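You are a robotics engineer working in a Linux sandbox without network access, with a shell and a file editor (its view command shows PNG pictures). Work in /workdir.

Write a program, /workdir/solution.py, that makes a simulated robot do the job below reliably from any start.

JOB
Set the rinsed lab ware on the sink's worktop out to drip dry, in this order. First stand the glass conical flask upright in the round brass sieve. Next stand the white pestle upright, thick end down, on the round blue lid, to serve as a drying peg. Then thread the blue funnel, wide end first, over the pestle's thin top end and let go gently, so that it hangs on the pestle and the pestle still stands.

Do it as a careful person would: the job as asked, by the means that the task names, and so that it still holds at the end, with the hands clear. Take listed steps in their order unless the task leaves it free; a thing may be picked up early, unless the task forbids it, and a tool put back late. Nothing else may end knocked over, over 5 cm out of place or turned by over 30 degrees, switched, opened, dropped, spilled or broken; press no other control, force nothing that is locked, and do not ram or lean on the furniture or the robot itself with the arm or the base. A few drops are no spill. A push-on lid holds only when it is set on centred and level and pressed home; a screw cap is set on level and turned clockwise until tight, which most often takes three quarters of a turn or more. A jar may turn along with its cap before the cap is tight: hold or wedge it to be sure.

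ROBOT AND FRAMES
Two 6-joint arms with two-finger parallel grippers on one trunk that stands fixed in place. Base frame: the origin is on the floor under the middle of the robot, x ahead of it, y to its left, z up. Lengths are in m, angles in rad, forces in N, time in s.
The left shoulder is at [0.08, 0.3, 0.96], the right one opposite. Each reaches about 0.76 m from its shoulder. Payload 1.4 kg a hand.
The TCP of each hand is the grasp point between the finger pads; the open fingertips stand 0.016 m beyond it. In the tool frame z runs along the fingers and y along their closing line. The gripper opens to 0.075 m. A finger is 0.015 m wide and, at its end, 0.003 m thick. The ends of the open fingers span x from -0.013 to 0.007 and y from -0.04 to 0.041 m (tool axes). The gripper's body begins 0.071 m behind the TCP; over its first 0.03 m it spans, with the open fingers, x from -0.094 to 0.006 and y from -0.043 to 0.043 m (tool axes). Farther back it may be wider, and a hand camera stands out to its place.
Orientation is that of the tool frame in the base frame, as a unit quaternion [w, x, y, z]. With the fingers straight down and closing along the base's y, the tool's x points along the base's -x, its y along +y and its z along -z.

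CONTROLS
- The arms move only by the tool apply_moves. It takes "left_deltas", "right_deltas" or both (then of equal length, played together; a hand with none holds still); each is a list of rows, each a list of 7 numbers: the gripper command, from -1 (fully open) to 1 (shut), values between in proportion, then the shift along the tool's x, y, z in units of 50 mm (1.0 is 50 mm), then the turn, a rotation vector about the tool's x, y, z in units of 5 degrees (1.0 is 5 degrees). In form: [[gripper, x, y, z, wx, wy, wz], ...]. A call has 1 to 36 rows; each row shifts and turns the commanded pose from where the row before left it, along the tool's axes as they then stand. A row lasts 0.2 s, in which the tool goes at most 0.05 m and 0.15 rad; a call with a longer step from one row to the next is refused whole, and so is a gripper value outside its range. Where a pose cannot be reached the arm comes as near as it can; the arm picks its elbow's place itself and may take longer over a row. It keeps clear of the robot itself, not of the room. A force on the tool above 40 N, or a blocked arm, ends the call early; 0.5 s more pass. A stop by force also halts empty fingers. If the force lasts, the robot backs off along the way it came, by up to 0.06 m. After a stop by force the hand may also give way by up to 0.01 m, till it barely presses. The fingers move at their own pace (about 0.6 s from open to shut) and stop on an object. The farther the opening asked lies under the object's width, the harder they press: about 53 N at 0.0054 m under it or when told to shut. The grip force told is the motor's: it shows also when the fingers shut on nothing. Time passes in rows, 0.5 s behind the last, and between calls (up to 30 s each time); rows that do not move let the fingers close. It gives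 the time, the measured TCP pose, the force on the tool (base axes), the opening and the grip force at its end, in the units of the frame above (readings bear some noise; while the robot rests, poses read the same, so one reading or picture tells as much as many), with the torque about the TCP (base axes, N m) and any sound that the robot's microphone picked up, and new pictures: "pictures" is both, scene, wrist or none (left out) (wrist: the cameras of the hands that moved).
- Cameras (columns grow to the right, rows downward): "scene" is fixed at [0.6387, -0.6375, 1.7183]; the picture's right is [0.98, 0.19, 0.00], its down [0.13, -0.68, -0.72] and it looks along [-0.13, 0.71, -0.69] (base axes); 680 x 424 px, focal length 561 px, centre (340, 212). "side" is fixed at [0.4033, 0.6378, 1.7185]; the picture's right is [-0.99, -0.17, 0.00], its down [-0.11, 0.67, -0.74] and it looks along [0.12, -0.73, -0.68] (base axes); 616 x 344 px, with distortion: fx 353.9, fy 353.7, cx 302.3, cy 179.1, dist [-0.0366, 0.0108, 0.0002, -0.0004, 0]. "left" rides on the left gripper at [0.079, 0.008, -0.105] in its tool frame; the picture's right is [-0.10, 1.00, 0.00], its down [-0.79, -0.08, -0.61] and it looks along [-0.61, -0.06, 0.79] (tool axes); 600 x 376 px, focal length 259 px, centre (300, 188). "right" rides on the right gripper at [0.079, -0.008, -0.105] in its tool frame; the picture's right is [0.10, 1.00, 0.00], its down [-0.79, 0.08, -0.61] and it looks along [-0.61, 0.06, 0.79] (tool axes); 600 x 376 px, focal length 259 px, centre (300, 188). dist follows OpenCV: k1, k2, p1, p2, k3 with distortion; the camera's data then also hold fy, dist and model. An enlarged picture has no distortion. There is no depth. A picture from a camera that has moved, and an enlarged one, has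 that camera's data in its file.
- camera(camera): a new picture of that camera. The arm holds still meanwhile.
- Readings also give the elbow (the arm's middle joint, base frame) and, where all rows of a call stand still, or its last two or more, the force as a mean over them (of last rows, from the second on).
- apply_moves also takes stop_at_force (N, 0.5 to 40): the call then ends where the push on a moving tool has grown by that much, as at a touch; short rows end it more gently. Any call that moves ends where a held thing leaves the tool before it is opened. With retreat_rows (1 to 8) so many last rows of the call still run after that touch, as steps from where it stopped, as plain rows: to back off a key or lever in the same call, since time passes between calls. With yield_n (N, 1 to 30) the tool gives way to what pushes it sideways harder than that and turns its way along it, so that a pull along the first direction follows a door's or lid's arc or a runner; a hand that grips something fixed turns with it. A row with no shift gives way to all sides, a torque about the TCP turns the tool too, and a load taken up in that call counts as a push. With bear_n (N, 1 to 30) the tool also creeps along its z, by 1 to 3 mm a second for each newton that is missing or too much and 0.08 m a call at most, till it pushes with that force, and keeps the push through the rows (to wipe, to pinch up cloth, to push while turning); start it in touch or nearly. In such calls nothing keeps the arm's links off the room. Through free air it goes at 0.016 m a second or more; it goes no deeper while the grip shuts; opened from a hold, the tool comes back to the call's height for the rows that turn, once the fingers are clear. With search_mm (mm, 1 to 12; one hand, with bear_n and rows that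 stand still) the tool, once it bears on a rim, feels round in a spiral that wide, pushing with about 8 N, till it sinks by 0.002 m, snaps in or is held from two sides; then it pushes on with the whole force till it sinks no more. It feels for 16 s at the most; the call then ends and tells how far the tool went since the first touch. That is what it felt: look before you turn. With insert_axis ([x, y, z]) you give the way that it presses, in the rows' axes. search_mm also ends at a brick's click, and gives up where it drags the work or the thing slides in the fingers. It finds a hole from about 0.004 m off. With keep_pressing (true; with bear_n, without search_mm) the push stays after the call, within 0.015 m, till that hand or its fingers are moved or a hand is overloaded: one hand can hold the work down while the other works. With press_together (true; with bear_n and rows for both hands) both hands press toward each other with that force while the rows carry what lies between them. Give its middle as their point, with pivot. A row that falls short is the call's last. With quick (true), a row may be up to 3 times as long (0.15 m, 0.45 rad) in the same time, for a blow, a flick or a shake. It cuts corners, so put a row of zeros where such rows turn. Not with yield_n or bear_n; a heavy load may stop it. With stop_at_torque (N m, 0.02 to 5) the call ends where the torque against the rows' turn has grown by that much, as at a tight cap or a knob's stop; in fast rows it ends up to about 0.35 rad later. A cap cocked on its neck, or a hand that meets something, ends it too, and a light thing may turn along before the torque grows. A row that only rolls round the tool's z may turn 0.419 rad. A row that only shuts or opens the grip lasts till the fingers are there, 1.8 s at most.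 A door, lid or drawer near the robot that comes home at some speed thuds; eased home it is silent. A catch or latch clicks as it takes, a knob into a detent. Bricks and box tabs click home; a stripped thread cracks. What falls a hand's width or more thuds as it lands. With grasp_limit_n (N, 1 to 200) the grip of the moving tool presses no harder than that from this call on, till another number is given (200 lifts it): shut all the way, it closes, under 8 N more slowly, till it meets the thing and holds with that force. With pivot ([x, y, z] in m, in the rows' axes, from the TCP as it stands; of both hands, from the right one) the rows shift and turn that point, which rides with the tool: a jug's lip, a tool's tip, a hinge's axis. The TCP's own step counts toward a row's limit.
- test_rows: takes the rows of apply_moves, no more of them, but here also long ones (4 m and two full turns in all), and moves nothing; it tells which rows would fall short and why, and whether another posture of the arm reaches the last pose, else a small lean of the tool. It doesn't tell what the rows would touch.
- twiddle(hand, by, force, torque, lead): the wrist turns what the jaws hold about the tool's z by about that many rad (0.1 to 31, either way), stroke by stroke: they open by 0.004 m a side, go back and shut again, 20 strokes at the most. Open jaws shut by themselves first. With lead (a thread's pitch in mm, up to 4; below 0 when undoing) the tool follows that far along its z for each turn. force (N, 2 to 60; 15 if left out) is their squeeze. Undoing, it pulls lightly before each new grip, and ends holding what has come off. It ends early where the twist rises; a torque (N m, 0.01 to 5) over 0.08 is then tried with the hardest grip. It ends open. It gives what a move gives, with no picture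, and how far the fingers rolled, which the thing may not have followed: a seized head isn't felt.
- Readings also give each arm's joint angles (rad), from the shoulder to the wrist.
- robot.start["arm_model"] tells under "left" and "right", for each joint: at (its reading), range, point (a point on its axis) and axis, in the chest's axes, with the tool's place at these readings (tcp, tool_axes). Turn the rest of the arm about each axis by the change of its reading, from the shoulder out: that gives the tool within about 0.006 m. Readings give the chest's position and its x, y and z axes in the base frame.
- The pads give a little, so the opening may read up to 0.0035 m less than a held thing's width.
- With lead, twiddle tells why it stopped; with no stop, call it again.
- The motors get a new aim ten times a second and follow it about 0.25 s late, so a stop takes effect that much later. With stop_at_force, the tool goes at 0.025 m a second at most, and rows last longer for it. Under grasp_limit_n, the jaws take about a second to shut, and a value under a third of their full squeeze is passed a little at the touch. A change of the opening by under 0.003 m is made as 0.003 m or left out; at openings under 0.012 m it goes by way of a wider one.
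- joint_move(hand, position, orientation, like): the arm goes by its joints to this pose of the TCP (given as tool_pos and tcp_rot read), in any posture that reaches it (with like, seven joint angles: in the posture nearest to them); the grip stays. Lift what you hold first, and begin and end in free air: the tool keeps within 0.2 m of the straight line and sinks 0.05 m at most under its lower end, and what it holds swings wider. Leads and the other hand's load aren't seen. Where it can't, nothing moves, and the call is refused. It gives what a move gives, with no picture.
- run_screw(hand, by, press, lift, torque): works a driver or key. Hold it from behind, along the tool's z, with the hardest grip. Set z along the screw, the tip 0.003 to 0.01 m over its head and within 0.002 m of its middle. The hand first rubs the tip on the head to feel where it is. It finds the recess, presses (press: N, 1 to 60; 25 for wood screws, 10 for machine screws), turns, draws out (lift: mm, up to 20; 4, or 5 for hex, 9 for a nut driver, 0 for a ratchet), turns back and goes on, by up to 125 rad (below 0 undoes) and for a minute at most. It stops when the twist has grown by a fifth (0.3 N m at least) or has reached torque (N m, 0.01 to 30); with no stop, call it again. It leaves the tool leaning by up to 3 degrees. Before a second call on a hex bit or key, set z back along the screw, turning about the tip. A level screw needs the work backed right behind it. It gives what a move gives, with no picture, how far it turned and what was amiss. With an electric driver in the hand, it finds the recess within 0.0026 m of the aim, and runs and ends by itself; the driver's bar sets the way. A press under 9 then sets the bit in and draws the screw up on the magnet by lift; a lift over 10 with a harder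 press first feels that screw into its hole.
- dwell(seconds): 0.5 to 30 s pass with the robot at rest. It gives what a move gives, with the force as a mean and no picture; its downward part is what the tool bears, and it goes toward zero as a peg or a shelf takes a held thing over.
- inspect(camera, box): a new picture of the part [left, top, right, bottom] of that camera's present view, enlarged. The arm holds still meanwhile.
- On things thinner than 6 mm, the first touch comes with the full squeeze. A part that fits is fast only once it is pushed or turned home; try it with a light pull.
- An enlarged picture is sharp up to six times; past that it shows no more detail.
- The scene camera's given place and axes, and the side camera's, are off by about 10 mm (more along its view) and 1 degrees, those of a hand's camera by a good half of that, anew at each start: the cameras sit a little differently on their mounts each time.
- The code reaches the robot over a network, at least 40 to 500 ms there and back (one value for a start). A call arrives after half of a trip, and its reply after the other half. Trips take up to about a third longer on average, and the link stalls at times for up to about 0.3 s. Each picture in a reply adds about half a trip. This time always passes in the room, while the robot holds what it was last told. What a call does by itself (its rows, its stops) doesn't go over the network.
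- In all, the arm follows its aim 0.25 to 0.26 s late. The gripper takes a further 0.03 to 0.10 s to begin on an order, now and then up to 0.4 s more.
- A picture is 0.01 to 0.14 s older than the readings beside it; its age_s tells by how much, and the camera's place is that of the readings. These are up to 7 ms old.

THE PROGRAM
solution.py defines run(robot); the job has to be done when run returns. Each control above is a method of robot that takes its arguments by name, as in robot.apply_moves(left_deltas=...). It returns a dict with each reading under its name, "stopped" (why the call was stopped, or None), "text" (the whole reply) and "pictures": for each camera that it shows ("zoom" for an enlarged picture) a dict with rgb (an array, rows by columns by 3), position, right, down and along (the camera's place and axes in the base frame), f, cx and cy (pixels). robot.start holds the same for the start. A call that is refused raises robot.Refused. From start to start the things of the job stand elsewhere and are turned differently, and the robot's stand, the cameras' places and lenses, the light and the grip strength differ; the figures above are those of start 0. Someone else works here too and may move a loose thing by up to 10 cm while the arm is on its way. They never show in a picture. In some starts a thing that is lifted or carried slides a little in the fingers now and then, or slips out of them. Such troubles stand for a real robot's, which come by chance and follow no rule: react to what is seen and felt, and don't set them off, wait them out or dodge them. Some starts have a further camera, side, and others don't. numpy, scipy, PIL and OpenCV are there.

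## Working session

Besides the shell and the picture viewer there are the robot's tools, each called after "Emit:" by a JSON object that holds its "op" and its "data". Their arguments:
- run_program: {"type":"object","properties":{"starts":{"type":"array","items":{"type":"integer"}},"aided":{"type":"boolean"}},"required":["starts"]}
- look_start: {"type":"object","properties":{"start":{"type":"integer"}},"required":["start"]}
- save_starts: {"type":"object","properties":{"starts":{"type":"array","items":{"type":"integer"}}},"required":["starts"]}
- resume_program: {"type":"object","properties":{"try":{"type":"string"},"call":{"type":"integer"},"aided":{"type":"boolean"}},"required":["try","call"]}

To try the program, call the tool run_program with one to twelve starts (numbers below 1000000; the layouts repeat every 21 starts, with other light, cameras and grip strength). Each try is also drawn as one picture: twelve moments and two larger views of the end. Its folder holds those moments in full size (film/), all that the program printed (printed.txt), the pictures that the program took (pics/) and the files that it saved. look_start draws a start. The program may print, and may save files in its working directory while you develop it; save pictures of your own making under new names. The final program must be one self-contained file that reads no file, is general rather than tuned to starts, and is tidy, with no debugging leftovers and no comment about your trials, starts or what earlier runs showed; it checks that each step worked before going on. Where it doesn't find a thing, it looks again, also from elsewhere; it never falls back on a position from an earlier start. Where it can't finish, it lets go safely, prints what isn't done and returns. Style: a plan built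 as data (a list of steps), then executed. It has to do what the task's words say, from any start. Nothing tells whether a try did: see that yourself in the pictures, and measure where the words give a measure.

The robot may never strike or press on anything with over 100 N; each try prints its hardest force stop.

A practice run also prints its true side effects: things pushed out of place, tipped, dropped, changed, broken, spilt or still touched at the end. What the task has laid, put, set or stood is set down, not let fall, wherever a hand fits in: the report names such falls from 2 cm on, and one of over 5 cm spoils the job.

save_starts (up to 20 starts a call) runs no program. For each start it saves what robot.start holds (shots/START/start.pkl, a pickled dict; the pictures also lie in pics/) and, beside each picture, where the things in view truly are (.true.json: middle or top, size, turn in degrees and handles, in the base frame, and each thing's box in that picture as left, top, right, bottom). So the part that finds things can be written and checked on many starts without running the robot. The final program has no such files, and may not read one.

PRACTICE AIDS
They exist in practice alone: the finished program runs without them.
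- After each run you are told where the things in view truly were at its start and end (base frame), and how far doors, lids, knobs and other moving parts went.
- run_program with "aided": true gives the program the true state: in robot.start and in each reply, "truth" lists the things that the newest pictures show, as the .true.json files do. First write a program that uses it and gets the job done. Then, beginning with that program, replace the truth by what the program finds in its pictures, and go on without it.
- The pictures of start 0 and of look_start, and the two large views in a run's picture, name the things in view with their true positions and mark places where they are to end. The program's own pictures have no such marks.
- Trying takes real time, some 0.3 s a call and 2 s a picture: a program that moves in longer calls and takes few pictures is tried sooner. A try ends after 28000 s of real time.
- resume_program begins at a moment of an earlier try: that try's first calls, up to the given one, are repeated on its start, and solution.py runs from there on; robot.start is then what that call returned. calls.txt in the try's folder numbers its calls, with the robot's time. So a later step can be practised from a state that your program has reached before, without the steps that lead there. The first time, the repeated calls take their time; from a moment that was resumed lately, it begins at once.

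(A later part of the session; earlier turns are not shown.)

```bash
mkdir -p /workdir/dev; cd /workdir/dev; cat > kin0.py <<'E'
import pickle, json, numpy as np
from scipy.spatial.transform import Rotation as Rot
from scipy.optimize import least_squares
class Arm:
    def __init__(s, m, chest):
        keep=[0,1,3,4,5,6]
        s.at=np.array(m['at'])[keep]; s.rng=np.array(m['range'])[keep]
        s.pt=np.array(m['point'])[keep]+chest; ax=np.array(m['axis'])[keep]; s.ax=ax/np.linalg.norm(ax,axis=1)[:,None]
        s.tcp=np.array(m['tcp'])+chest; s.R0=Rot.from_matrix(np.array(m['tool_axes']).T).as_matrix()
    def fk(s,q):
        R=np.eye(3);t=np.zeros(3)
        for i in range(6):
            Ri=Rot.from_rotvec(s.ax[i]*(q[i]-s.at[i])).as_matrix()
            t=t+R@(s.pt[i]-Ri@s.pt[i]); R=R@Ri
        return R@s.tcp+t, R@s.R0
    def ik(s,p,R,q0=None):
        q0=np.array([0,0.9,1.2,-0.3,1.57,0]) if q0 is None else q0
        def r(q):
            a,B=s.fk(q); return np.r_[a-p,0.2*Rot.from_matrix(B@R.T).as_rotvec()]
        o=least_squares(r,q0,bounds=(s.rng[:,0],s.rng[:,1])); return o.x,np.linalg.norm(o.fun)
def toolR(yaw,pitch):
    z=np.array([np.cos(yaw)*np.cos(pitch),np.sin(yaw)*np.cos(pitch),-np.sin(pitch)]); y=np.array([-np.sin(yaw),np.cos(yaw),0])
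    return np.c_[np.cross(y,z),y,z]
if __name__=='__main__':
    d=pickle.load(open('../shots/0/start.pkl','rb'))
    A=Arm(d['arm_model']['left'],np.array(d['chest position']))
    for z in (1.0,1.02,1.04,1.06,1.1,1.15,1.2):
        row=[]
        for pit in (-20,-10,0,10,20,30,45,60,90):
            ok=[r for r in np.arange(0.2,0.8,0.01) if A.ik(np.array([0.06+r,0.3,z]),toolR(0,np.radians(pit)))[1]<1e-3]
            row.append('%d: %.2f-%.2f'%(pit,min(ok),max(ok)) if ok else '%d: -'%pit)
        print(z,' | '.join(row))
    for s in range(21):
        t=json.load(open(f'../shots/{s}/pics/000_scene.true.json'))['things']
        out=[]
        for n in ('conical flask','test sieve','porcelain pestle','quicklime tub lid','funnel'):
            c=[x for x in t if x['name']==n][0]['centre']
            out.append('%s L%.3f R%.3f'%(n.split()[-1],np.hypot(c[0]-.06,c[1]-.3),np.hypot(c[0]-.06,c[1]+.3)))
        print(s,' | '.join(out))
E
time python3 kin0.py
```

```text
1.0 -20: 0.58-0.77 | -10: 0.34-0.77 | 0: 0.24-0.77 | 10: 0.21-0.75 | 20: 0.20-0.72 | 30: 0.20-0.68 | 45: 0.20-0.61 | 60: 0.20-0.54 | 90: 0.20-0.35
1.02 -20: 0.55-0.77 | -10: 0.33-0.77 | 0: 0.23-0.76 | 10: 0.20-0.74 | 20: 0.20-0.71 | 30: 0.20-0.67 | 45: 0.20-0.60 | 60: 0.20-0.53 | 90: 0.20-0.31
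1.04 -20: 0.51-0.77 | -10: 0.29-0.77 | 0: 0.22-0.76 | 10: 0.20-0.73 | 20: 0.20-0.70 | 30: 0.20-0.66 | 45: 0.20-0.59 | 60: 0.20-0.51 | 90: -
1.06 -20: 0.33-0.77 | -10: 0.24-0.77 | 0: 0.21-0.75 | 10: 0.20-0.73 | 20: 0.20-0.69 | 30: 0.20-0.65 | 45: 0.20-0.58 | 60: 0.20-0.50 | 90: -
1.1 -20: 0.24-0.76 | -10: 0.22-0.76 | 0: 0.20-0.74 | 10: 0.20-0.71 | 20: 0.20-0.67 | 30: 0.20-0.62 | 45: 0.20-0.54 | 60: 0.20-0.46 | 90: -
1.15 -20: 0.21-0.75 | -10: 0.20-0.74 | 0: 0.20-0.72 | 10: 0.20-0.68 | 20: 0.20-0.64 | 30: 0.20-0.58 | 45: 0.20-0.49 | 60: 0.21-0.37 | 90: -
1.2 -20: 0.20-0.73 | -10: 0.20-0.72 | 0: 0.20-0.69 | 10: 0.20-0.65 | 20: 0.20-0.59 | 30: 0.20-0.53 | 45: 0.20-0.42 | 60: - | 90: -
0 flask L0.723 R0.754 | sieve L0.502 R0.701 | pestle L0.824 R0.661 | lid L0.529 R0.536 | funnel L0.727 R0.638
1 flask L0.773 R0.774 | sieve L0.572 R0.780 | pestle L0.712 R0.604 | lid L0.534 R0.557 | funnel L0.651 R0.466
2 flask L0.734 R0.757 | sieve L0.641 R0.925 | pestle L0.504 R0.518 | lid L0.491 R0.710 | funnel L0.379 R0.550
3 flask L0.740 R0.819 | sieve L0.523 R0.710 | pestle L0.770 R0.707 | lid L0.627 R0.597 | funnel L0.718 R0.516
4 flask L0.860 R0.698 | sieve L0.699 R0.792 | pestle L0.775 R0.626 | lid L0.630 R0.618 | funnel L0.683 R0.477
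5 flask L0.767 R0.859 | sieve L0.558 R0.805 | pestle L0.842 R0.755 | lid L0.609 R0.684 | funnel L0.667 R0.585
6 flask L0.783 R0.723 | sieve L0.659 R0.769 | pestle L0.760 R0.502 | lid L0.582 R0.559 | funnel L0.570 R0.409
7 flask L0.567 R0.894 | sieve L0.472 R0.950 | pestle L0.547 R0.754 | lid L0.318 R0.699 | funnel L0.365 R0.564
8 flask L0.638 R0.702 | sieve L0.455 R0.712 | pestle L0.746 R0.623 | lid L0.507 R0.584 | funnel L0.640 R0.483
9 flask L0.850 R0.747 | sieve L0.715 R0.825 | pestle L0.792 R0.590 | lid L0.624 R0.622 | funnel L0.557 R0.458
10 flask L0.776 R0.928 | sieve L0.668 R0.960 | pestle L0.717 R0.793 | lid L0.503 R0.744 | funnel L0.524 R0.562
11 flask L0.718 R0.706 | sieve L0.495 R0.697 | pestle L0.796 R0.719 | lid L0.568 R0.542 | funnel L0.757 R0.585
12 flask L0.926 R0.772 | sieve L0.730 R0.803 | pestle L0.775 R0.541 | lid L0.595 R0.542 | funnel L0.642 R0.420
13 flask L0.724 R0.863 | sieve L0.682 R1.024 | pestle L0.591 R0.690 | lid L0.542 R0.823 | funnel L0.384 R0.667
14 flask L0.591 R0.671 | sieve L0.647 R0.933 | pestle L0.577 R0.559 | lid L0.466 R0.705 | funnel L0.404 R0.531
15 flask L0.603 R0.748 | sieve L0.659 R0.964 | pestle L0.627 R0.665 | lid L0.465 R0.744 | funnel L0.457 R0.536
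16 flask L0.688 R0.716 | sieve L0.501 R0.609 | pestle L0.769 R0.603 | lid L0.596 R0.509 | funnel L0.727 R0.444
17 flask L0.891 R0.725 | sieve L0.738 R0.780 | pestle L0.738 R0.497 | lid L0.639 R0.577 | funnel L0.604 R0.398
18 flask L0.704 R0.838 | sieve L0.461 R0.679 | pestle L0.783 R0.723 | lid L0.555 R0.576 | funnel L0.644 R0.478
19 flask L0.774 R0.794 | sieve L0.521 R0.709 | pestle L0.836 R0.737 | lid L0.610 R0.580 | funnel L0.799 R0.605
20 flask L0.760 R0.870 | sieve L0.691 R0.949 | pestle L0.578 R0.519 | lid L0.488 R0.738 | funnel L0.457 R0.528
real	0m27.428s
user	0m27.474s
sys	0m0.076s
```

```bash
cd /workdir; cat > dev/base0.py <<'E'
import pickle, numpy as np
from scipy.spatial.transform import Rotation as Rot
np.set_printoptions(precision=4,suppress=True,linewidth=200)
def toolR(yaw,pitch):
    z=np.array([np.cos(yaw)*np.cos(pitch),np.sin(yaw)*np.cos(pitch),-np.sin(pitch)]); y=np.array([-np.sin(yaw),np.cos(yaw),0])
    return np.c_[np.cross(y,z),y,z]
def qR(q): return Rot.from_quat([q[1],q[2],q[3],q[0]]).as_matrix()
def Rq(R):
    q=Rot.from_matrix(R).as_quat(); return [float(q[3]),float(q[0]),float(q[1]),float(q[2])]
def pose(r,h): return np.array(r[h+'_tool_pos']),qR(r[h+'_tcp_rot'])
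def rows(p0,R0,p1,R1,g,step=0.03,astep=0.12):
    w=Rot.from_matrix(R0.T@R1).as_rotvec()
    n=max(1,int(np.ceil(max(np.linalg.norm(p1-p0)/step,np.linalg.norm(w)/astep))))
    out=[];R=R0
    for i in range(n):
        d=R.T@(p1-p0)/n
        out.append([g,*map(float,d/0.05),*map(float,np.degrees(w/n)/5)])
        R=R@Rot.from_rotvec(w/n).as_matrix()
    return out
def proj(c,P):
    d=np.asarray(P)-c['position']; z=d@c['along']
    return np.array([c['cx']+c['f']*(d@c['right'])/z, c['cy']+c['f']*(d@c['down'])/z])
def show(tag,r,h,p=None,R=None):
    a,B=pose(r,h)
    print(tag,'t',r['clock'],'pos',a,'err',None if p is None else (a-p)*1000,'ang',None if R is None else np.degrees(Rot.from_matrix(B@R.T).as_rotvec()),'F',r[h+'_force'],'gap',r[h+'_finger_gap'],'q',r[h+'_joint angles'],r['stopped'])
E
cat > dev/e1.py <<'E'
def run(robot):
    s=robot.start; log=[]
    print(s['truth'])
    sc=s['pictures']['scene']
    for t in s['truth']['things'] if isinstance(s['truth'],dict) else s['truth']:
        if 'size' not in t: continue
        u=proj(sc,t['centre'])
        r=robot.inspect(camera='scene',box=[int(u[0]-57),int(u[1]-50),int(u[0]+57),int(u[1]+50)])
        z=r['pictures']['zoom']; print(t['name'],{k:(v if k!='rgb' else v.shape) for k,v in z.items()}); log.append(r)
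    print(r['text'])
    h='left'
    p,R=pose(s,h)
    for i in range(2):
        r=robot.apply_moves(left_deltas=[[-1,0,0,0,0,0,0]]); show('zero',r,h,p,R)
    print(r['text'])
    p1=np.array([0.33,0.3,1.12]);R1=toolR(0,np.radians(50))
    r=robot.apply_moves(left_deltas=rows(p,R,p1,R1,-1)); show('up',r,h,p1,R1)
    p2=np.array([0.55,0.15,1.15]);R2=toolR(-0.3,0)
    r=robot.apply_moves(left_deltas=rows(p1,R1,p2,R2,-1),pictures='both'); show('fwd',r,h,p2,R2); log.append(r)
    for i in range(3):
        r=robot.apply_moves(left_deltas=[[-1,0,0,0,0,0,0]]); show('zero',r,h,p2,R2)
    u=proj(sc,p2+[-0.05,0,0])
    r=robot.inspect(camera='scene',box=[int(u[0]-100),int(u[1]-62),int(u[0]+100),int(u[1]+62)]); log.append(r)
    p3=p2+np.array([0,0,-0.02])
    r=robot.apply_moves(left_deltas=rows(p2,R2,p3,R2,-1)); show('down20',r,h,p3,R2)
    p4=p3+np.array([0,0,0.005])
    r=robot.apply_moves(left_deltas=rows(p3,R2,p4,R2,-1)); show('up5',r,h,p4,R2)
    for i in range(4):
        p3=p4;p4=p3+np.array([0,0.003,0.003])
        r=robot.apply_moves(left_deltas=rows(p3,R2,p4,R2,-1)); show('y3z3',r,h,p4,R2)
    for i in range(4):
        p3=p4;p4=p3-np.array([0,0.003,0.003])
        r=robot.apply_moves(left_deltas=rows(p3,R2,p4,R2,-1)); show('-y3z3',r,h,p4,R2)
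    r=robot.apply_moves(left_deltas=[[1,0,0,0,0,0,0]],pictures='wrist'); show('shut',r,h,p4,R2); log.append(r)
    r=robot.apply_moves(left_deltas=[[0,0,0,0,0,0,0]],pictures='wrist'); show('half',r,h,p4,R2); log.append(r)
    print(r['text'])
    pickle.dump(log,open('log.pkl','wb'))
E
cat dev/base0.py dev/e1.py > solution.py
```

```text
(no output)
```

Emit:
{"op": "run_program", "data": {"starts": [0], "aided": true}}

```text
start 0: the program crashed; ended at 0 s after 3 calls; force stops 0; side effects: none; picture: runs/004_start0/film.png
truly, at the start (base frame, m): conical flask middle [0.734, 0.037, 0.982], turned 56.0 degrees; test sieve middle [0.552, 0.2, 0.935], turned -180.0 degrees; porcelain pestle middle [0.714, -0.201, 0.97], turned -6.0 degrees; quicklime tub lid middle [0.5, 0.006, 0.916], turned 175.0 degrees; funnel middle [0.666, -0.101, 0.972], turned -5.0 degrees
truly, at the end (base frame, m): conical flask middle [0.734, 0.037, 0.982], turned 56.0 degrees; test sieve middle [0.552, 0.2, 0.935], turned -180.0 degrees; porcelain pestle middle [0.714, -0.201, 0.97], turned -6.0 degrees; quicklime tub lid middle [0.5, 0.006, 0.916], turned 175.0 degrees; funnel middle [0.666, -0.101, 0.972], turned -5.0 degrees
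[{'name': 'conical flask', 'centre': [0.734, 0.037, 0.982], 'size': [0.084, 0.084, 0.145], 'yaw': 56.0, 'tilt': 0, 'foot_top_z': [0.91, 1.055]}, {'name': 'test sieve', 'centre': [0.552, 0.2, 0.935], 'size': [0.2, 0.2, 0.05], 'yaw': -180.0, 'tilt': 0, 'foot_top_z': [0.91, 0.96]}, {'name': 'porcelain pestle', 'centre': [0.714, -0.201, 0.97], 'size': [0.036, 0.036, 0.12], 'yaw': -6.0, 'tilt': 0, 'foot_top_z': [0.91, 1.03]}, {'name': 'quicklime tub lid', 'centre': [0.5, 0.006, 0.916], 'size': [0.135, 0.135, 0.012], 'yaw': 175.0, 'tilt': 0, 'foot_top_z': [0.91, 0.922]}, {'name': 'funnel', 'centre': [0.666, -0.101, 0.972], 'size': [0.135, 0.115, 0.125], 'yaw': -5.0, 'tilt': 0, 'foot_top_z': [0.91, 1.035]}]
conical flask {'position': array([ 0.6387, -0.6375,  1.7183]), 'right': array([0.9826, 0.186 , 0.    ]), 'down': array([ 0.1281, -0.6768, -0.7249]), 'along': array([-0.1348,  0.7123, -0.6888]), 'f': 2377.8, 'cx': -194.2, 'cy': -4.2, 'age_s': 0.033, 'rgb': (424, 680, 3)}
test sieve {'position': array([ 0.6387, -0.6375,  1.7183]), 'right': array([0.9826, 0.186 , 0.    ]), 'down': array([ 0.1281, -0.6768, -0.7249]), 'along': array([-0.1348,  0.7123, -0.6888]), 'f': 2377.8, 'cx': 195.8, 'cy': 233.2, 'age_s': 0.033, 'rgb': (424, 680, 3)}
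Traceback (most recent call last):
  File "solution.py", line 33, in run
    r=robot.inspect(camera='scene',box=[int(u[0]-57),int(u[1]-50),int(u[0]+57),int(u[1]+50)])
Refused: 438 is not a number from 0 to 424
```

```bash
cd /workdir; cat >> dev/base0.py <<'E'
def zoom(robot,name,c,P,k=6.0):
    H,W=c['rgb'].shape[:2]; u=proj(c,P); w=W/k;h=H/k
    l=int(np.clip(u[0]-w/2,0,W-w)); t=int(np.clip(u[1]-h/2,0,H-h))
    return robot.inspect(camera=name,box=[l,t,int(l+w),int(t+h)])
E
python3 - <<'E'
s=open('dev/e1.py').read()
s=s.replace("r=robot.inspect(camera='scene',box=[int(u[0]-57),int(u[1]-50),int(u[0]+57),int(u[1]+50)])","r=zoom(robot,'scene',sc,t['centre'],4.2)")
s=s.replace("r=robot.inspect(camera='scene',box=[int(u[0]-100),int(u[1]-62),int(u[0]+100),int(u[1]+62)])","r=zoom(robot,'scene',sc,p2+[-0.07,0,-0.02],2.8)")
open('dev/e1.py','w').write(s)
E
cat dev/base0.py dev/e1.py > solution.py
```

```text
(no output)
```

Emit:
{"op": "run_program", "data": {"starts": [0], "aided": true}}

```text
start 0: the program ran to its end; ended at 19 s after 25 calls; force stops 0; side effects: none; picture: runs/005_start0/film.png
truly, at the start (base frame, m): conical flask middle [0.734, 0.037, 0.982], turned 56.0 degrees; test sieve middle [0.552, 0.2, 0.935], turned -180.0 degrees; porcelain pestle middle [0.714, -0.201, 0.97], turned -6.0 degrees; quicklime tub lid middle [0.5, 0.006, 0.916], turned 175.0 degrees; funnel middle [0.666, -0.101, 0.972], turned -5.0 degrees
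truly, at the end (base frame, m): conical flask middle [0.734, 0.037, 0.982], turned 56.0 degrees; test sieve middle [0.552, 0.2, 0.935], turned -180.0 degrees; porcelain pestle middle [0.714, -0.201, 0.97], turned -6.0 degrees; quicklime tub lid middle [0.5, 0.006, 0.916], turned 175.0 degrees; funnel middle [0.666, -0.101, 0.972], turned -5.0 degrees
.4, 0.8, -3.3] gap 0.075 q [0.284, 0.01, 0.0, 1.979, -0.415, 1.562, 0.005] None
y3z3 t 12.4 pos [0.5497 0.1543 1.1339] err [-0.3 -1.7 -7.1] ang [-0.0997  0.4247  0.1152] F [-1.4, 0.0, -2.7] gap 0.075 q [0.284, 0.01, 0.0, 1.977, -0.408, 1.557, 0.005] None
y3z3 t 13.1 pos [0.5508 0.1581 1.1354] err [ 0.8 -0.9 -8.6] ang [-0.1313  0.7572  0.1953] F [0.0, -0.7, -3.2] gap 0.075 q [0.274, 0.009, 0.0, 1.969, -0.396, 1.546, 0.005] None
y3z3 t 13.9 pos [0.5508 0.1607 1.1378] err [ 0.8 -1.3 -9.2] ang [-0.0392  0.8257  0.1032] F [0.7, -0.9, -2.9] gap 0.075 q [0.265, 0.005, 0.0, 1.962, -0.384, 1.539, 0.005] None
-y3z3 t 14.7 pos [0.5505 0.1591 1.1379] err [ 0.5  0.1 -6.1] ang [-0.0634  0.6654  0.1032] F [-0.1, -0.7, -1.0] gap 0.075 q [0.271, 0.005, 0.0, 1.962, -0.384, 1.541, 0.005] None
-y3z3 t 15.4 pos [0.5502 0.1575 1.1383] err [ 0.2  1.5 -2.7] ang [-0.1555  0.5969  0.0351] F [3.5, 1.2, 2.1] gap 0.075 q [0.274, 0.005, 0.0, 1.962, -0.387, 1.545, 0.005] None
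-y3z3 t 16.2 pos [0.5497 0.1533 1.1408] err [-0.3  0.3  2.8] ang [-0.3205  0.0484 -0.0571] F [0.3, -0.6, 2.1] gap 0.075 q [0.286, 0.007, 0.0, 1.962, -0.4, 1.555, 0.005] None
-y3z3 t 16.9 pos [0.5493 0.1511 1.1401] err [-0.7  1.1  5.1] ang [-0.3447 -0.1118 -0.0571] F [-0.7, 0.3, 2.6] gap 0.075 q [0.291, 0.007, 0.0, 1.967, -0.408, 1.56, 0.005] None
shut t 18.1 pos [0.5492 0.1508 1.1399] err [-0.8  0.8  4.9] ang [-0.2329 -0.4565 -0.2173] F [0.8, -0.9, 1.9] gap 0.0 q [0.291, 0.007, 0.0, 1.972, -0.417, 1.56, 0.002] None
half t 19.1 pos [0.5493 0.151  1.1397] err [-0.7  1.   4.7] ang [-0.2329 -0.4565 -0.2173] F [-1.2, 0.7, 0.1] gap 0.0381 q [0.291, 0.007, 0.0, 1.972, -0.417, 1.56, 0.002] None
clock: 19.1
left_tool_pos: [0.5493, 0.151, 1.1397]
left_tcp_rot: [0.702, 0.106, 0.696, -0.108]
left_force: [-1.2, 0.7, 0.1]
left_mean force: [-1.44, 0.97, 0.83]
left_ft_torque: [-0.02, 0.0, 0.0]
left_finger_gap: 0.0381
left_grasp_force: 0.0
left_joint angles: [0.291, 0.007, 0.0, 1.972, -0.417, 1.56, 0.002]
left_elbow: [0.0811, 0.294, 1.2239]
right_tool_pos: [0.3066, -0.2982, 0.8845]
right_tcp_rot: [0.003, -0.003, 1.0, 0.004]
right_force: [0.8, -0.4, 0.0]
right_mean force: [0.11, 0.15, -0.02]
right_ft_torque: [0.0, 0.01, 0.02]
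right_finger_gap: 0.075
right_grasp_force: 0.0
right_joint angles: [0.002, 0.138, 0.0, 2.065, 0.934, 1.562, -0.003]
right_elbow: [0.116, -0.3, 1.221]
left joints allow a turn about the tool's z of: [1.92, -1.92]
chest position: [0.0, -0.0, 0.9601]
chest axes: [[1.0, 0.0, 0.0], [0.0, 1.0, 0.0], [0.0, 0.0, 1.0]]
```

```bash
cd /workdir; ls runs/005_start0 runs/005_start0/pics; cat runs/005_start0/calls.txt | cut -c1-120 | head -30; grep -E "^(zero|up|fwd|down|y3z3)" runs/005_start0/printed.txt
cat > dev/mont.py <<'E'
import sys
from PIL import Image, ImageDraw
def mont(files,out,cols=2,scale=1.0):
    ims=[Image.open(f).convert('RGB') if isinstance(f,str) else Image.fromarray(f) for f in files]
    ims=[i.resize((int(i.width*scale),int(i.height*scale)),Image.LANCZOS) if scale!=1 else i for i in ims]
    w=max(i.width for i in ims);h=max(i.height for i in ims)
    W=Image.new('RGB',(w*cols,h*((len(ims)+cols-1)//cols)))
    for k,i in enumerate(ims):
        if isinstance(files[k],str): ImageDraw.Draw(i).text((3,3),'/'.join(files[k].split('/')[-3::2]),fill=(255,0,0))
        W.paste(i,((k%cols)*w,(k//cols)*h))
    W.save(out)
if __name__=='__main__':
    mont(sys.argv[4:],sys.argv[1],int(sys.argv[2]),float(sys.argv[3]))
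E
python3 dev/mont.py /tmp/a.png 2 1 runs/005_start0/pics/*zoom.png
```

```text
runs/005_start0:
calls.txt
film
film.png
log.pkl
pics
printed.txt
solution.py

runs/005_start0/pics:
000_left.json
000_left.png
000_right.json
000_right.png
000_scene.json
000_scene.png
000_side.json
000_side.png
001_zoom.json
001_zoom.png
002_zoom.json
002_zoom.png
003_zoom.json
003_zoom.png
004_zoom.json
004_zoom.png
005_zoom.json
005_zoom.png
009_left.json
009_left.png
009_scene.json
009_scene.png
013_zoom.json
013_zoom.png
025_left.json
025_left.png
027_left.json
027_left.png
1 0.1 s inspect
2 0.2 s inspect
3 0.3 s inspect
4 0.4 s inspect
5 0.5 s inspect
6 1.3 s apply_moves
7 2.0 s apply_moves
8 4.3 s apply_moves
9 6.7 s apply_moves
10 7.5 s apply_moves
11 8.3 s apply_moves
12 9.1 s apply_moves
13 9.3 s inspect
14 10.1 s apply_moves
15 10.8 s apply_moves
16 11.6 s apply_moves
17 12.4 s apply_moves
18 13.1 s apply_moves
19 13.9 s apply_moves
20 14.7 s apply_moves
21 15.4 s apply_moves
22 16.2 s apply_moves
23 16.9 s apply_moves
24 18.1 s apply_moves
25 19.1 s apply_moves
zero t 1.3 pos [0.3068 0.3012 0.8855] err [0.  0.1 0. ] ang [0. 0. 0.] F [0.7, 0.4, 0.4] gap 0.075 q [0.0, 0.136, 0.0, 2.063, 0.935, 1.576, -0.003] None
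zero t 2.0 pos [0.3068 0.3012 0.8855] err [0.  0.1 0. ] ang [0. 0. 0.] F [-0.4, 1.6, -0.4] gap 0.075 q [0.0, 0.136, 0.0, 2.063, 0.935, 1.576, -0.003] None
up t 4.3 pos [0.3315 0.3027 1.1182] err [ 1.5  2.7 -1.8] ang [0.323  0.3764 0.1176] F [-2.1, -2.2, -5.8] gap 0.075 q [-0.009, -0.34, 0.0, 1.644, 1.147, 1.569, -0.009] None
fwd t 6.7 pos [0.5495 0.1543 1.1472] err [-0.5  4.3 -2.8] ang [-0.2358  0.6094  0.5961] F [-5.9, 1.5, -2.1] gap 0.075 q [0.288, 0.002, 0.0, 1.93, -0.353, 1.569, 0.009] None
zero t 7.5 pos [0.5494 0.1543 1.1472] err [-0.6  4.3 -2.8] ang [-0.2358  0.6094  0.5961] F [-2.7, -0.1, -0.9] gap 0.075 q [0.288, 0.002, 0.0, 1.93, -0.351, 1.569, 0.009] None
zero t 8.3 pos [0.5494 0.1542 1.1472] err [-0.6  4.2 -2.8] ang [-0.316   0.6216  0.6763] F [-2.7, 1.0, -0.6] gap 0.075 q [0.288, 0.002, 0.0, 1.93, -0.353, 1.569, 0.009] None
zero t 9.1 pos [0.5494 0.1542 1.1473] err [-0.6  4.2 -2.7] ang [-0.2358  0.6094  0.5961] F [-2.5, 1.3, -1.4] gap 0.075 q [0.288, 0.002, 0.0, 1.93, -0.353, 1.569, 0.009] None
down20 t 10.1 pos [0.5495 0.1532 1.1358] err [-0.5  3.2  5.8] ang [-0.5289 -0.2477  0.6078] F [-1.3, 1.1, 2.9] gap 0.075 q [0.291, 0.01, 0.0, 1.984, -0.429, 1.571, 0.009] None
up5 t 10.8 pos [0.5496 0.1532 1.1344] err [-0.4  3.2 -0.6] ang [-0.4804  0.0726  0.4475] F [-4.7, 1.7, -1.5] gap 0.075 q [0.29, 0.01, 0.0, 1.983, -0.424, 1.571, 0.009] None
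y3z3 t 11.6 pos [0.55   0.1545 1.1346] err [ 0.   1.5 -3.4] ang [-0.216   0.1964  0.3674] F [-3.4, 0.8, -3.3] gap 0.075 q [0.284, 0.01, 0.0, 1.979, -0.415, 1.562, 0.005] None
y3z3 t 12.4 pos [0.5497 0.1543 1.1339] err [-0.3 -1.7 -7.1] ang [-0.0997  0.4247  0.1152] F [-1.4, 0.0, -2.7] gap 0.075 q [0.284, 0.01, 0.0, 1.977, -0.408, 1.557, 0.005] None
y3z3 t 13.1 pos [0.5508 0.1581 1.1354] err [ 0.8 -0.9 -8.6] ang [-0.1313  0.7572  0.1953] F [0.0, -0.7, -3.2] gap 0.075 q [0.274, 0.009, 0.0, 1.969, -0.396, 1.546, 0.005] None
y3z3 t 13.9 pos [0.5508 0.1607 1.1378] err [ 0.8 -1.3 -9.2] ang [-0.0392  0.8257  0.1032] F [0.7, -0.9, -2.9] gap 0.075 q [0.265, 0.005, 0.0, 1.962, -0.384, 1.539, 0.005] None
```

View /tmp/a.png

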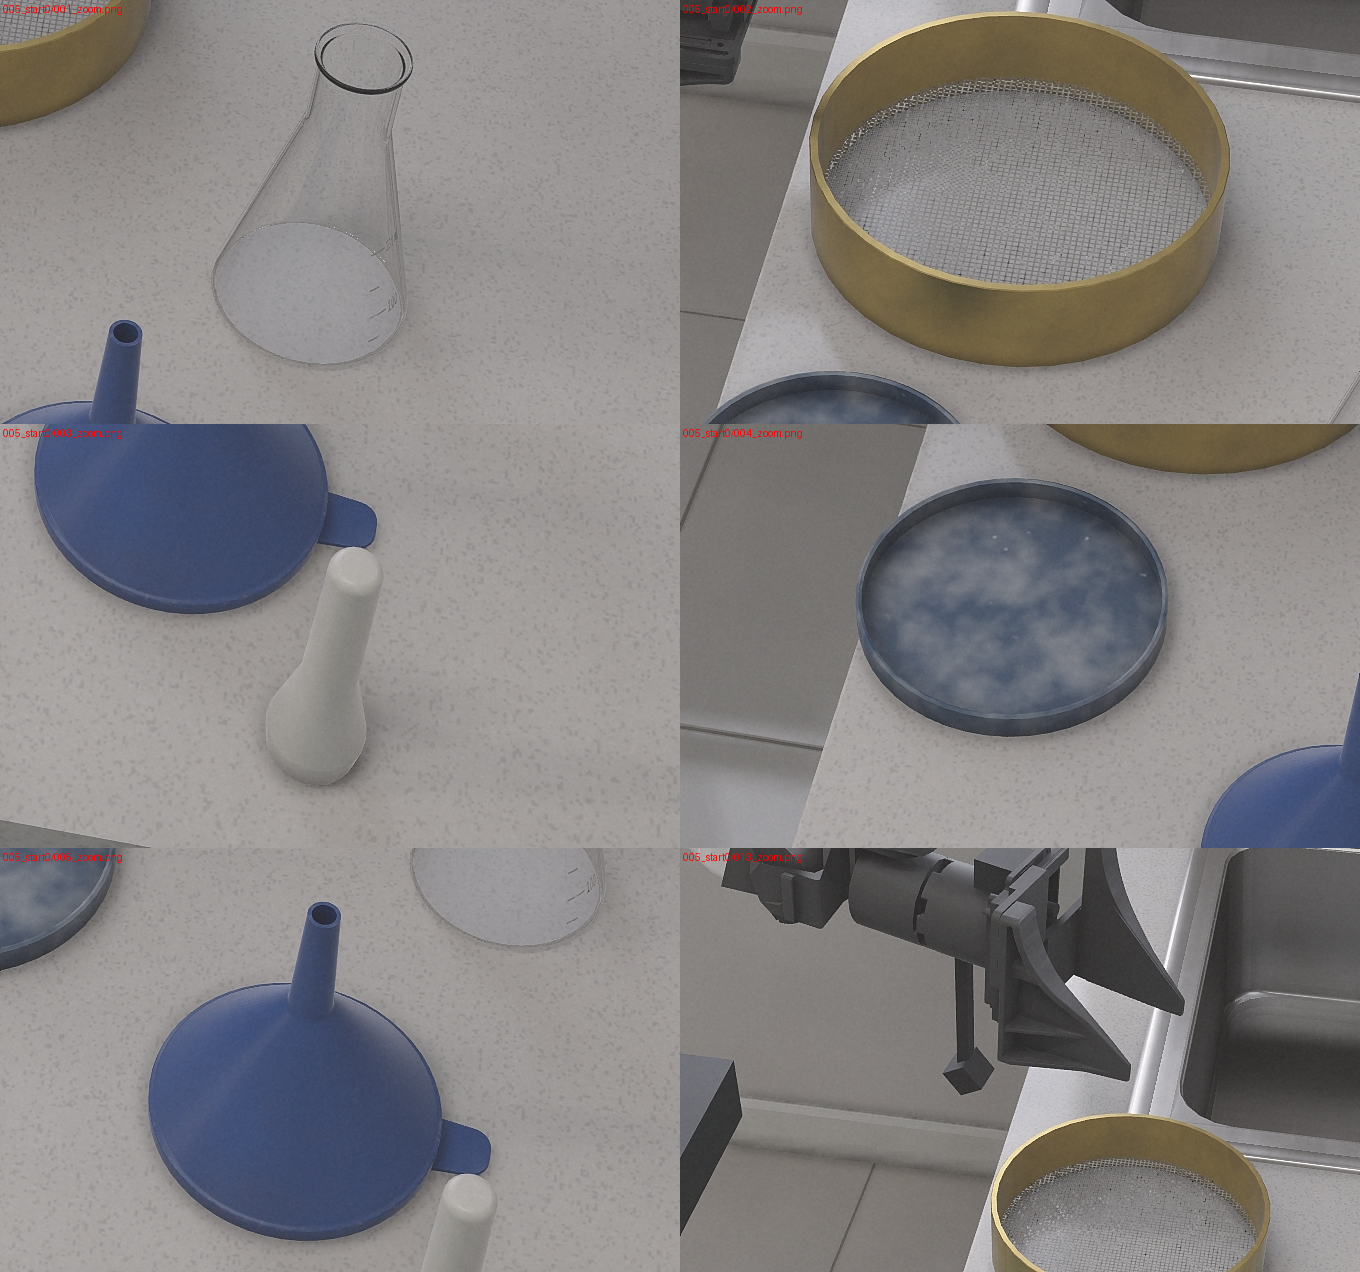

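```bash
cd /workdir; python3 dev/mont.py /tmp/a.png 2 1 runs/005_start0/pics/0{09,25,27}_left.png runs/005_start0/pics/009_scene.png
```

```text
(no output)
```

View /tmp/a.png

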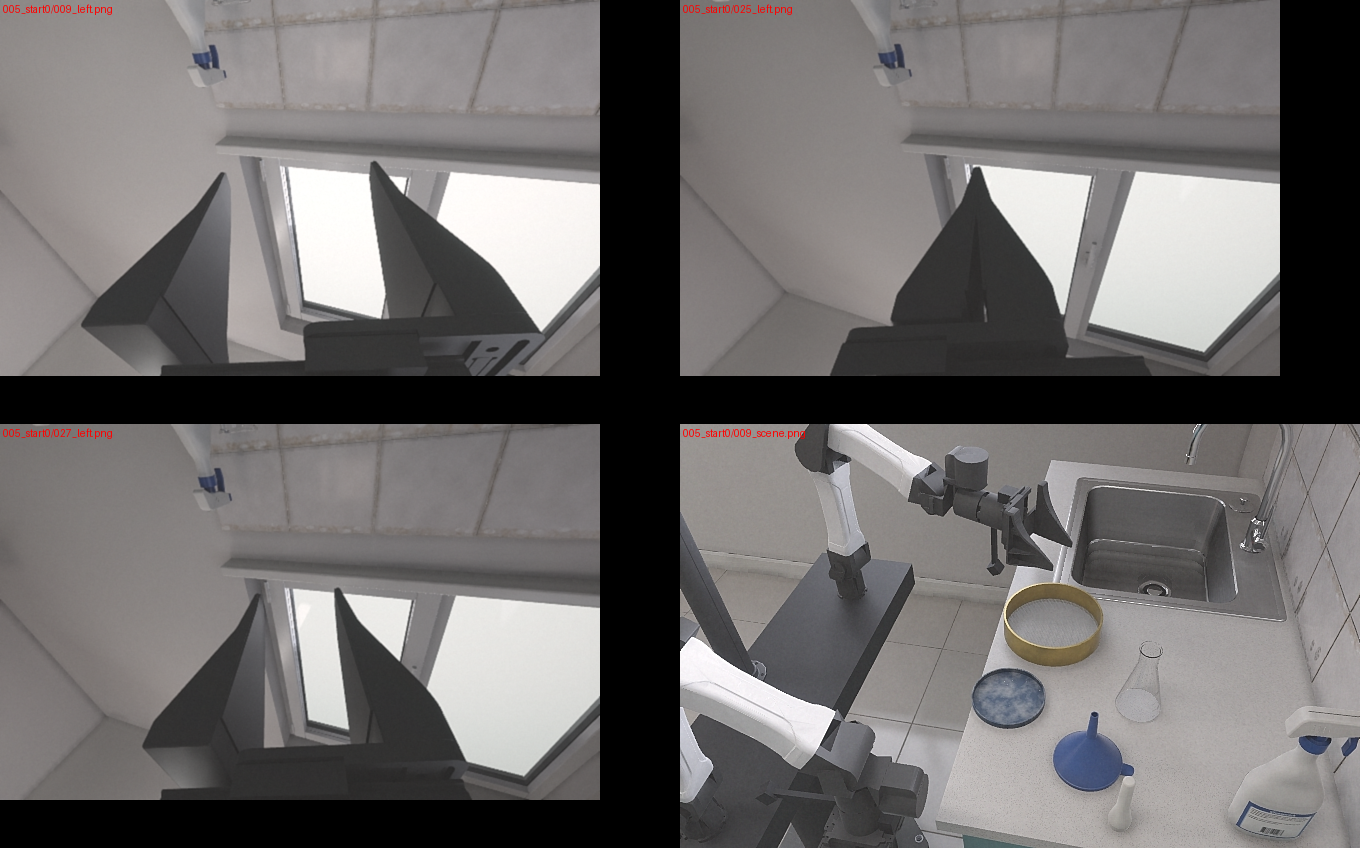

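```bash
cd /workdir; cat > dev/e2.py <<'E'
def run(robot):
    s=robot.start; log=[('start',s)]
    T={t['name']:np.array(t['centre']) for t in s['truth'] if 'size' in t}
    names=['conical flask','test sieve','porcelain pestle','quicklime tub lid','funnel']
    cur={h:pose(s,h) for h in('left','right')}
    def go(h,p,R,g=-1,**k):
        r=robot.apply_moves(**{h+'_deltas':rows(*cur[h],p,R,g)},**k); cur[h]=(p,R); show(h,r,h,p,R); return r
    mid=np.mean([T[n] for n in names],axis=0)
    for h,y in(('left',.3),('right',-.3)):
        p,R=cur[h]; b=np.array([.06,y,0]); 
        d=(p-b)*[1,1,0]; yaw0=np.arctan2(d[1],d[0]); u=d/np.linalg.norm(d)
        go(h,b+u*0.24+[0,0,max(p[2],1.0)],toolR(yaw0,np.radians(80)))
        go(h,b+u*0.26+[0,0,1.14],toolR(yaw0,np.radians(60)))
        yaw=np.arctan2(mid[1]-y,mid[0]-.06)
        r=go(h,b+0.26*np.array([np.cos(yaw),np.sin(yaw),0])+[0,0,1.14],toolR(yaw,np.radians(60)),pictures='wrist'); log.append((h,r))
        c=r['pictures'][h]
        for n in names:
            dist=(T[n]-c['position'])@c['along']
            k=np.clip(dist*376/259/(0.26 if 'sieve' in n else 0.24),1,6)
            log.append((h+':'+n,zoom(robot,h,c,T[n],k)))
    for cam in('scene','side'):
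        if cam not in s['pictures']: continue
        c=s['pictures'][cam]; log.append((cam,robot.camera(camera=cam)))
        for n in names:
            dist=(T[n]-c['position'])@c['along']
            k=np.clip(dist*c['rgb'].shape[0]/c['f']/(0.24 if 'sieve' in n else 0.2),1,6)
            log.append((cam+':'+n,zoom(robot,cam,c,T[n],k)))
    pickle.dump(log,open('log.pkl','wb'))
E
cat dev/base0.py dev/e2.py > solution.py
```

```text
(no output)
```

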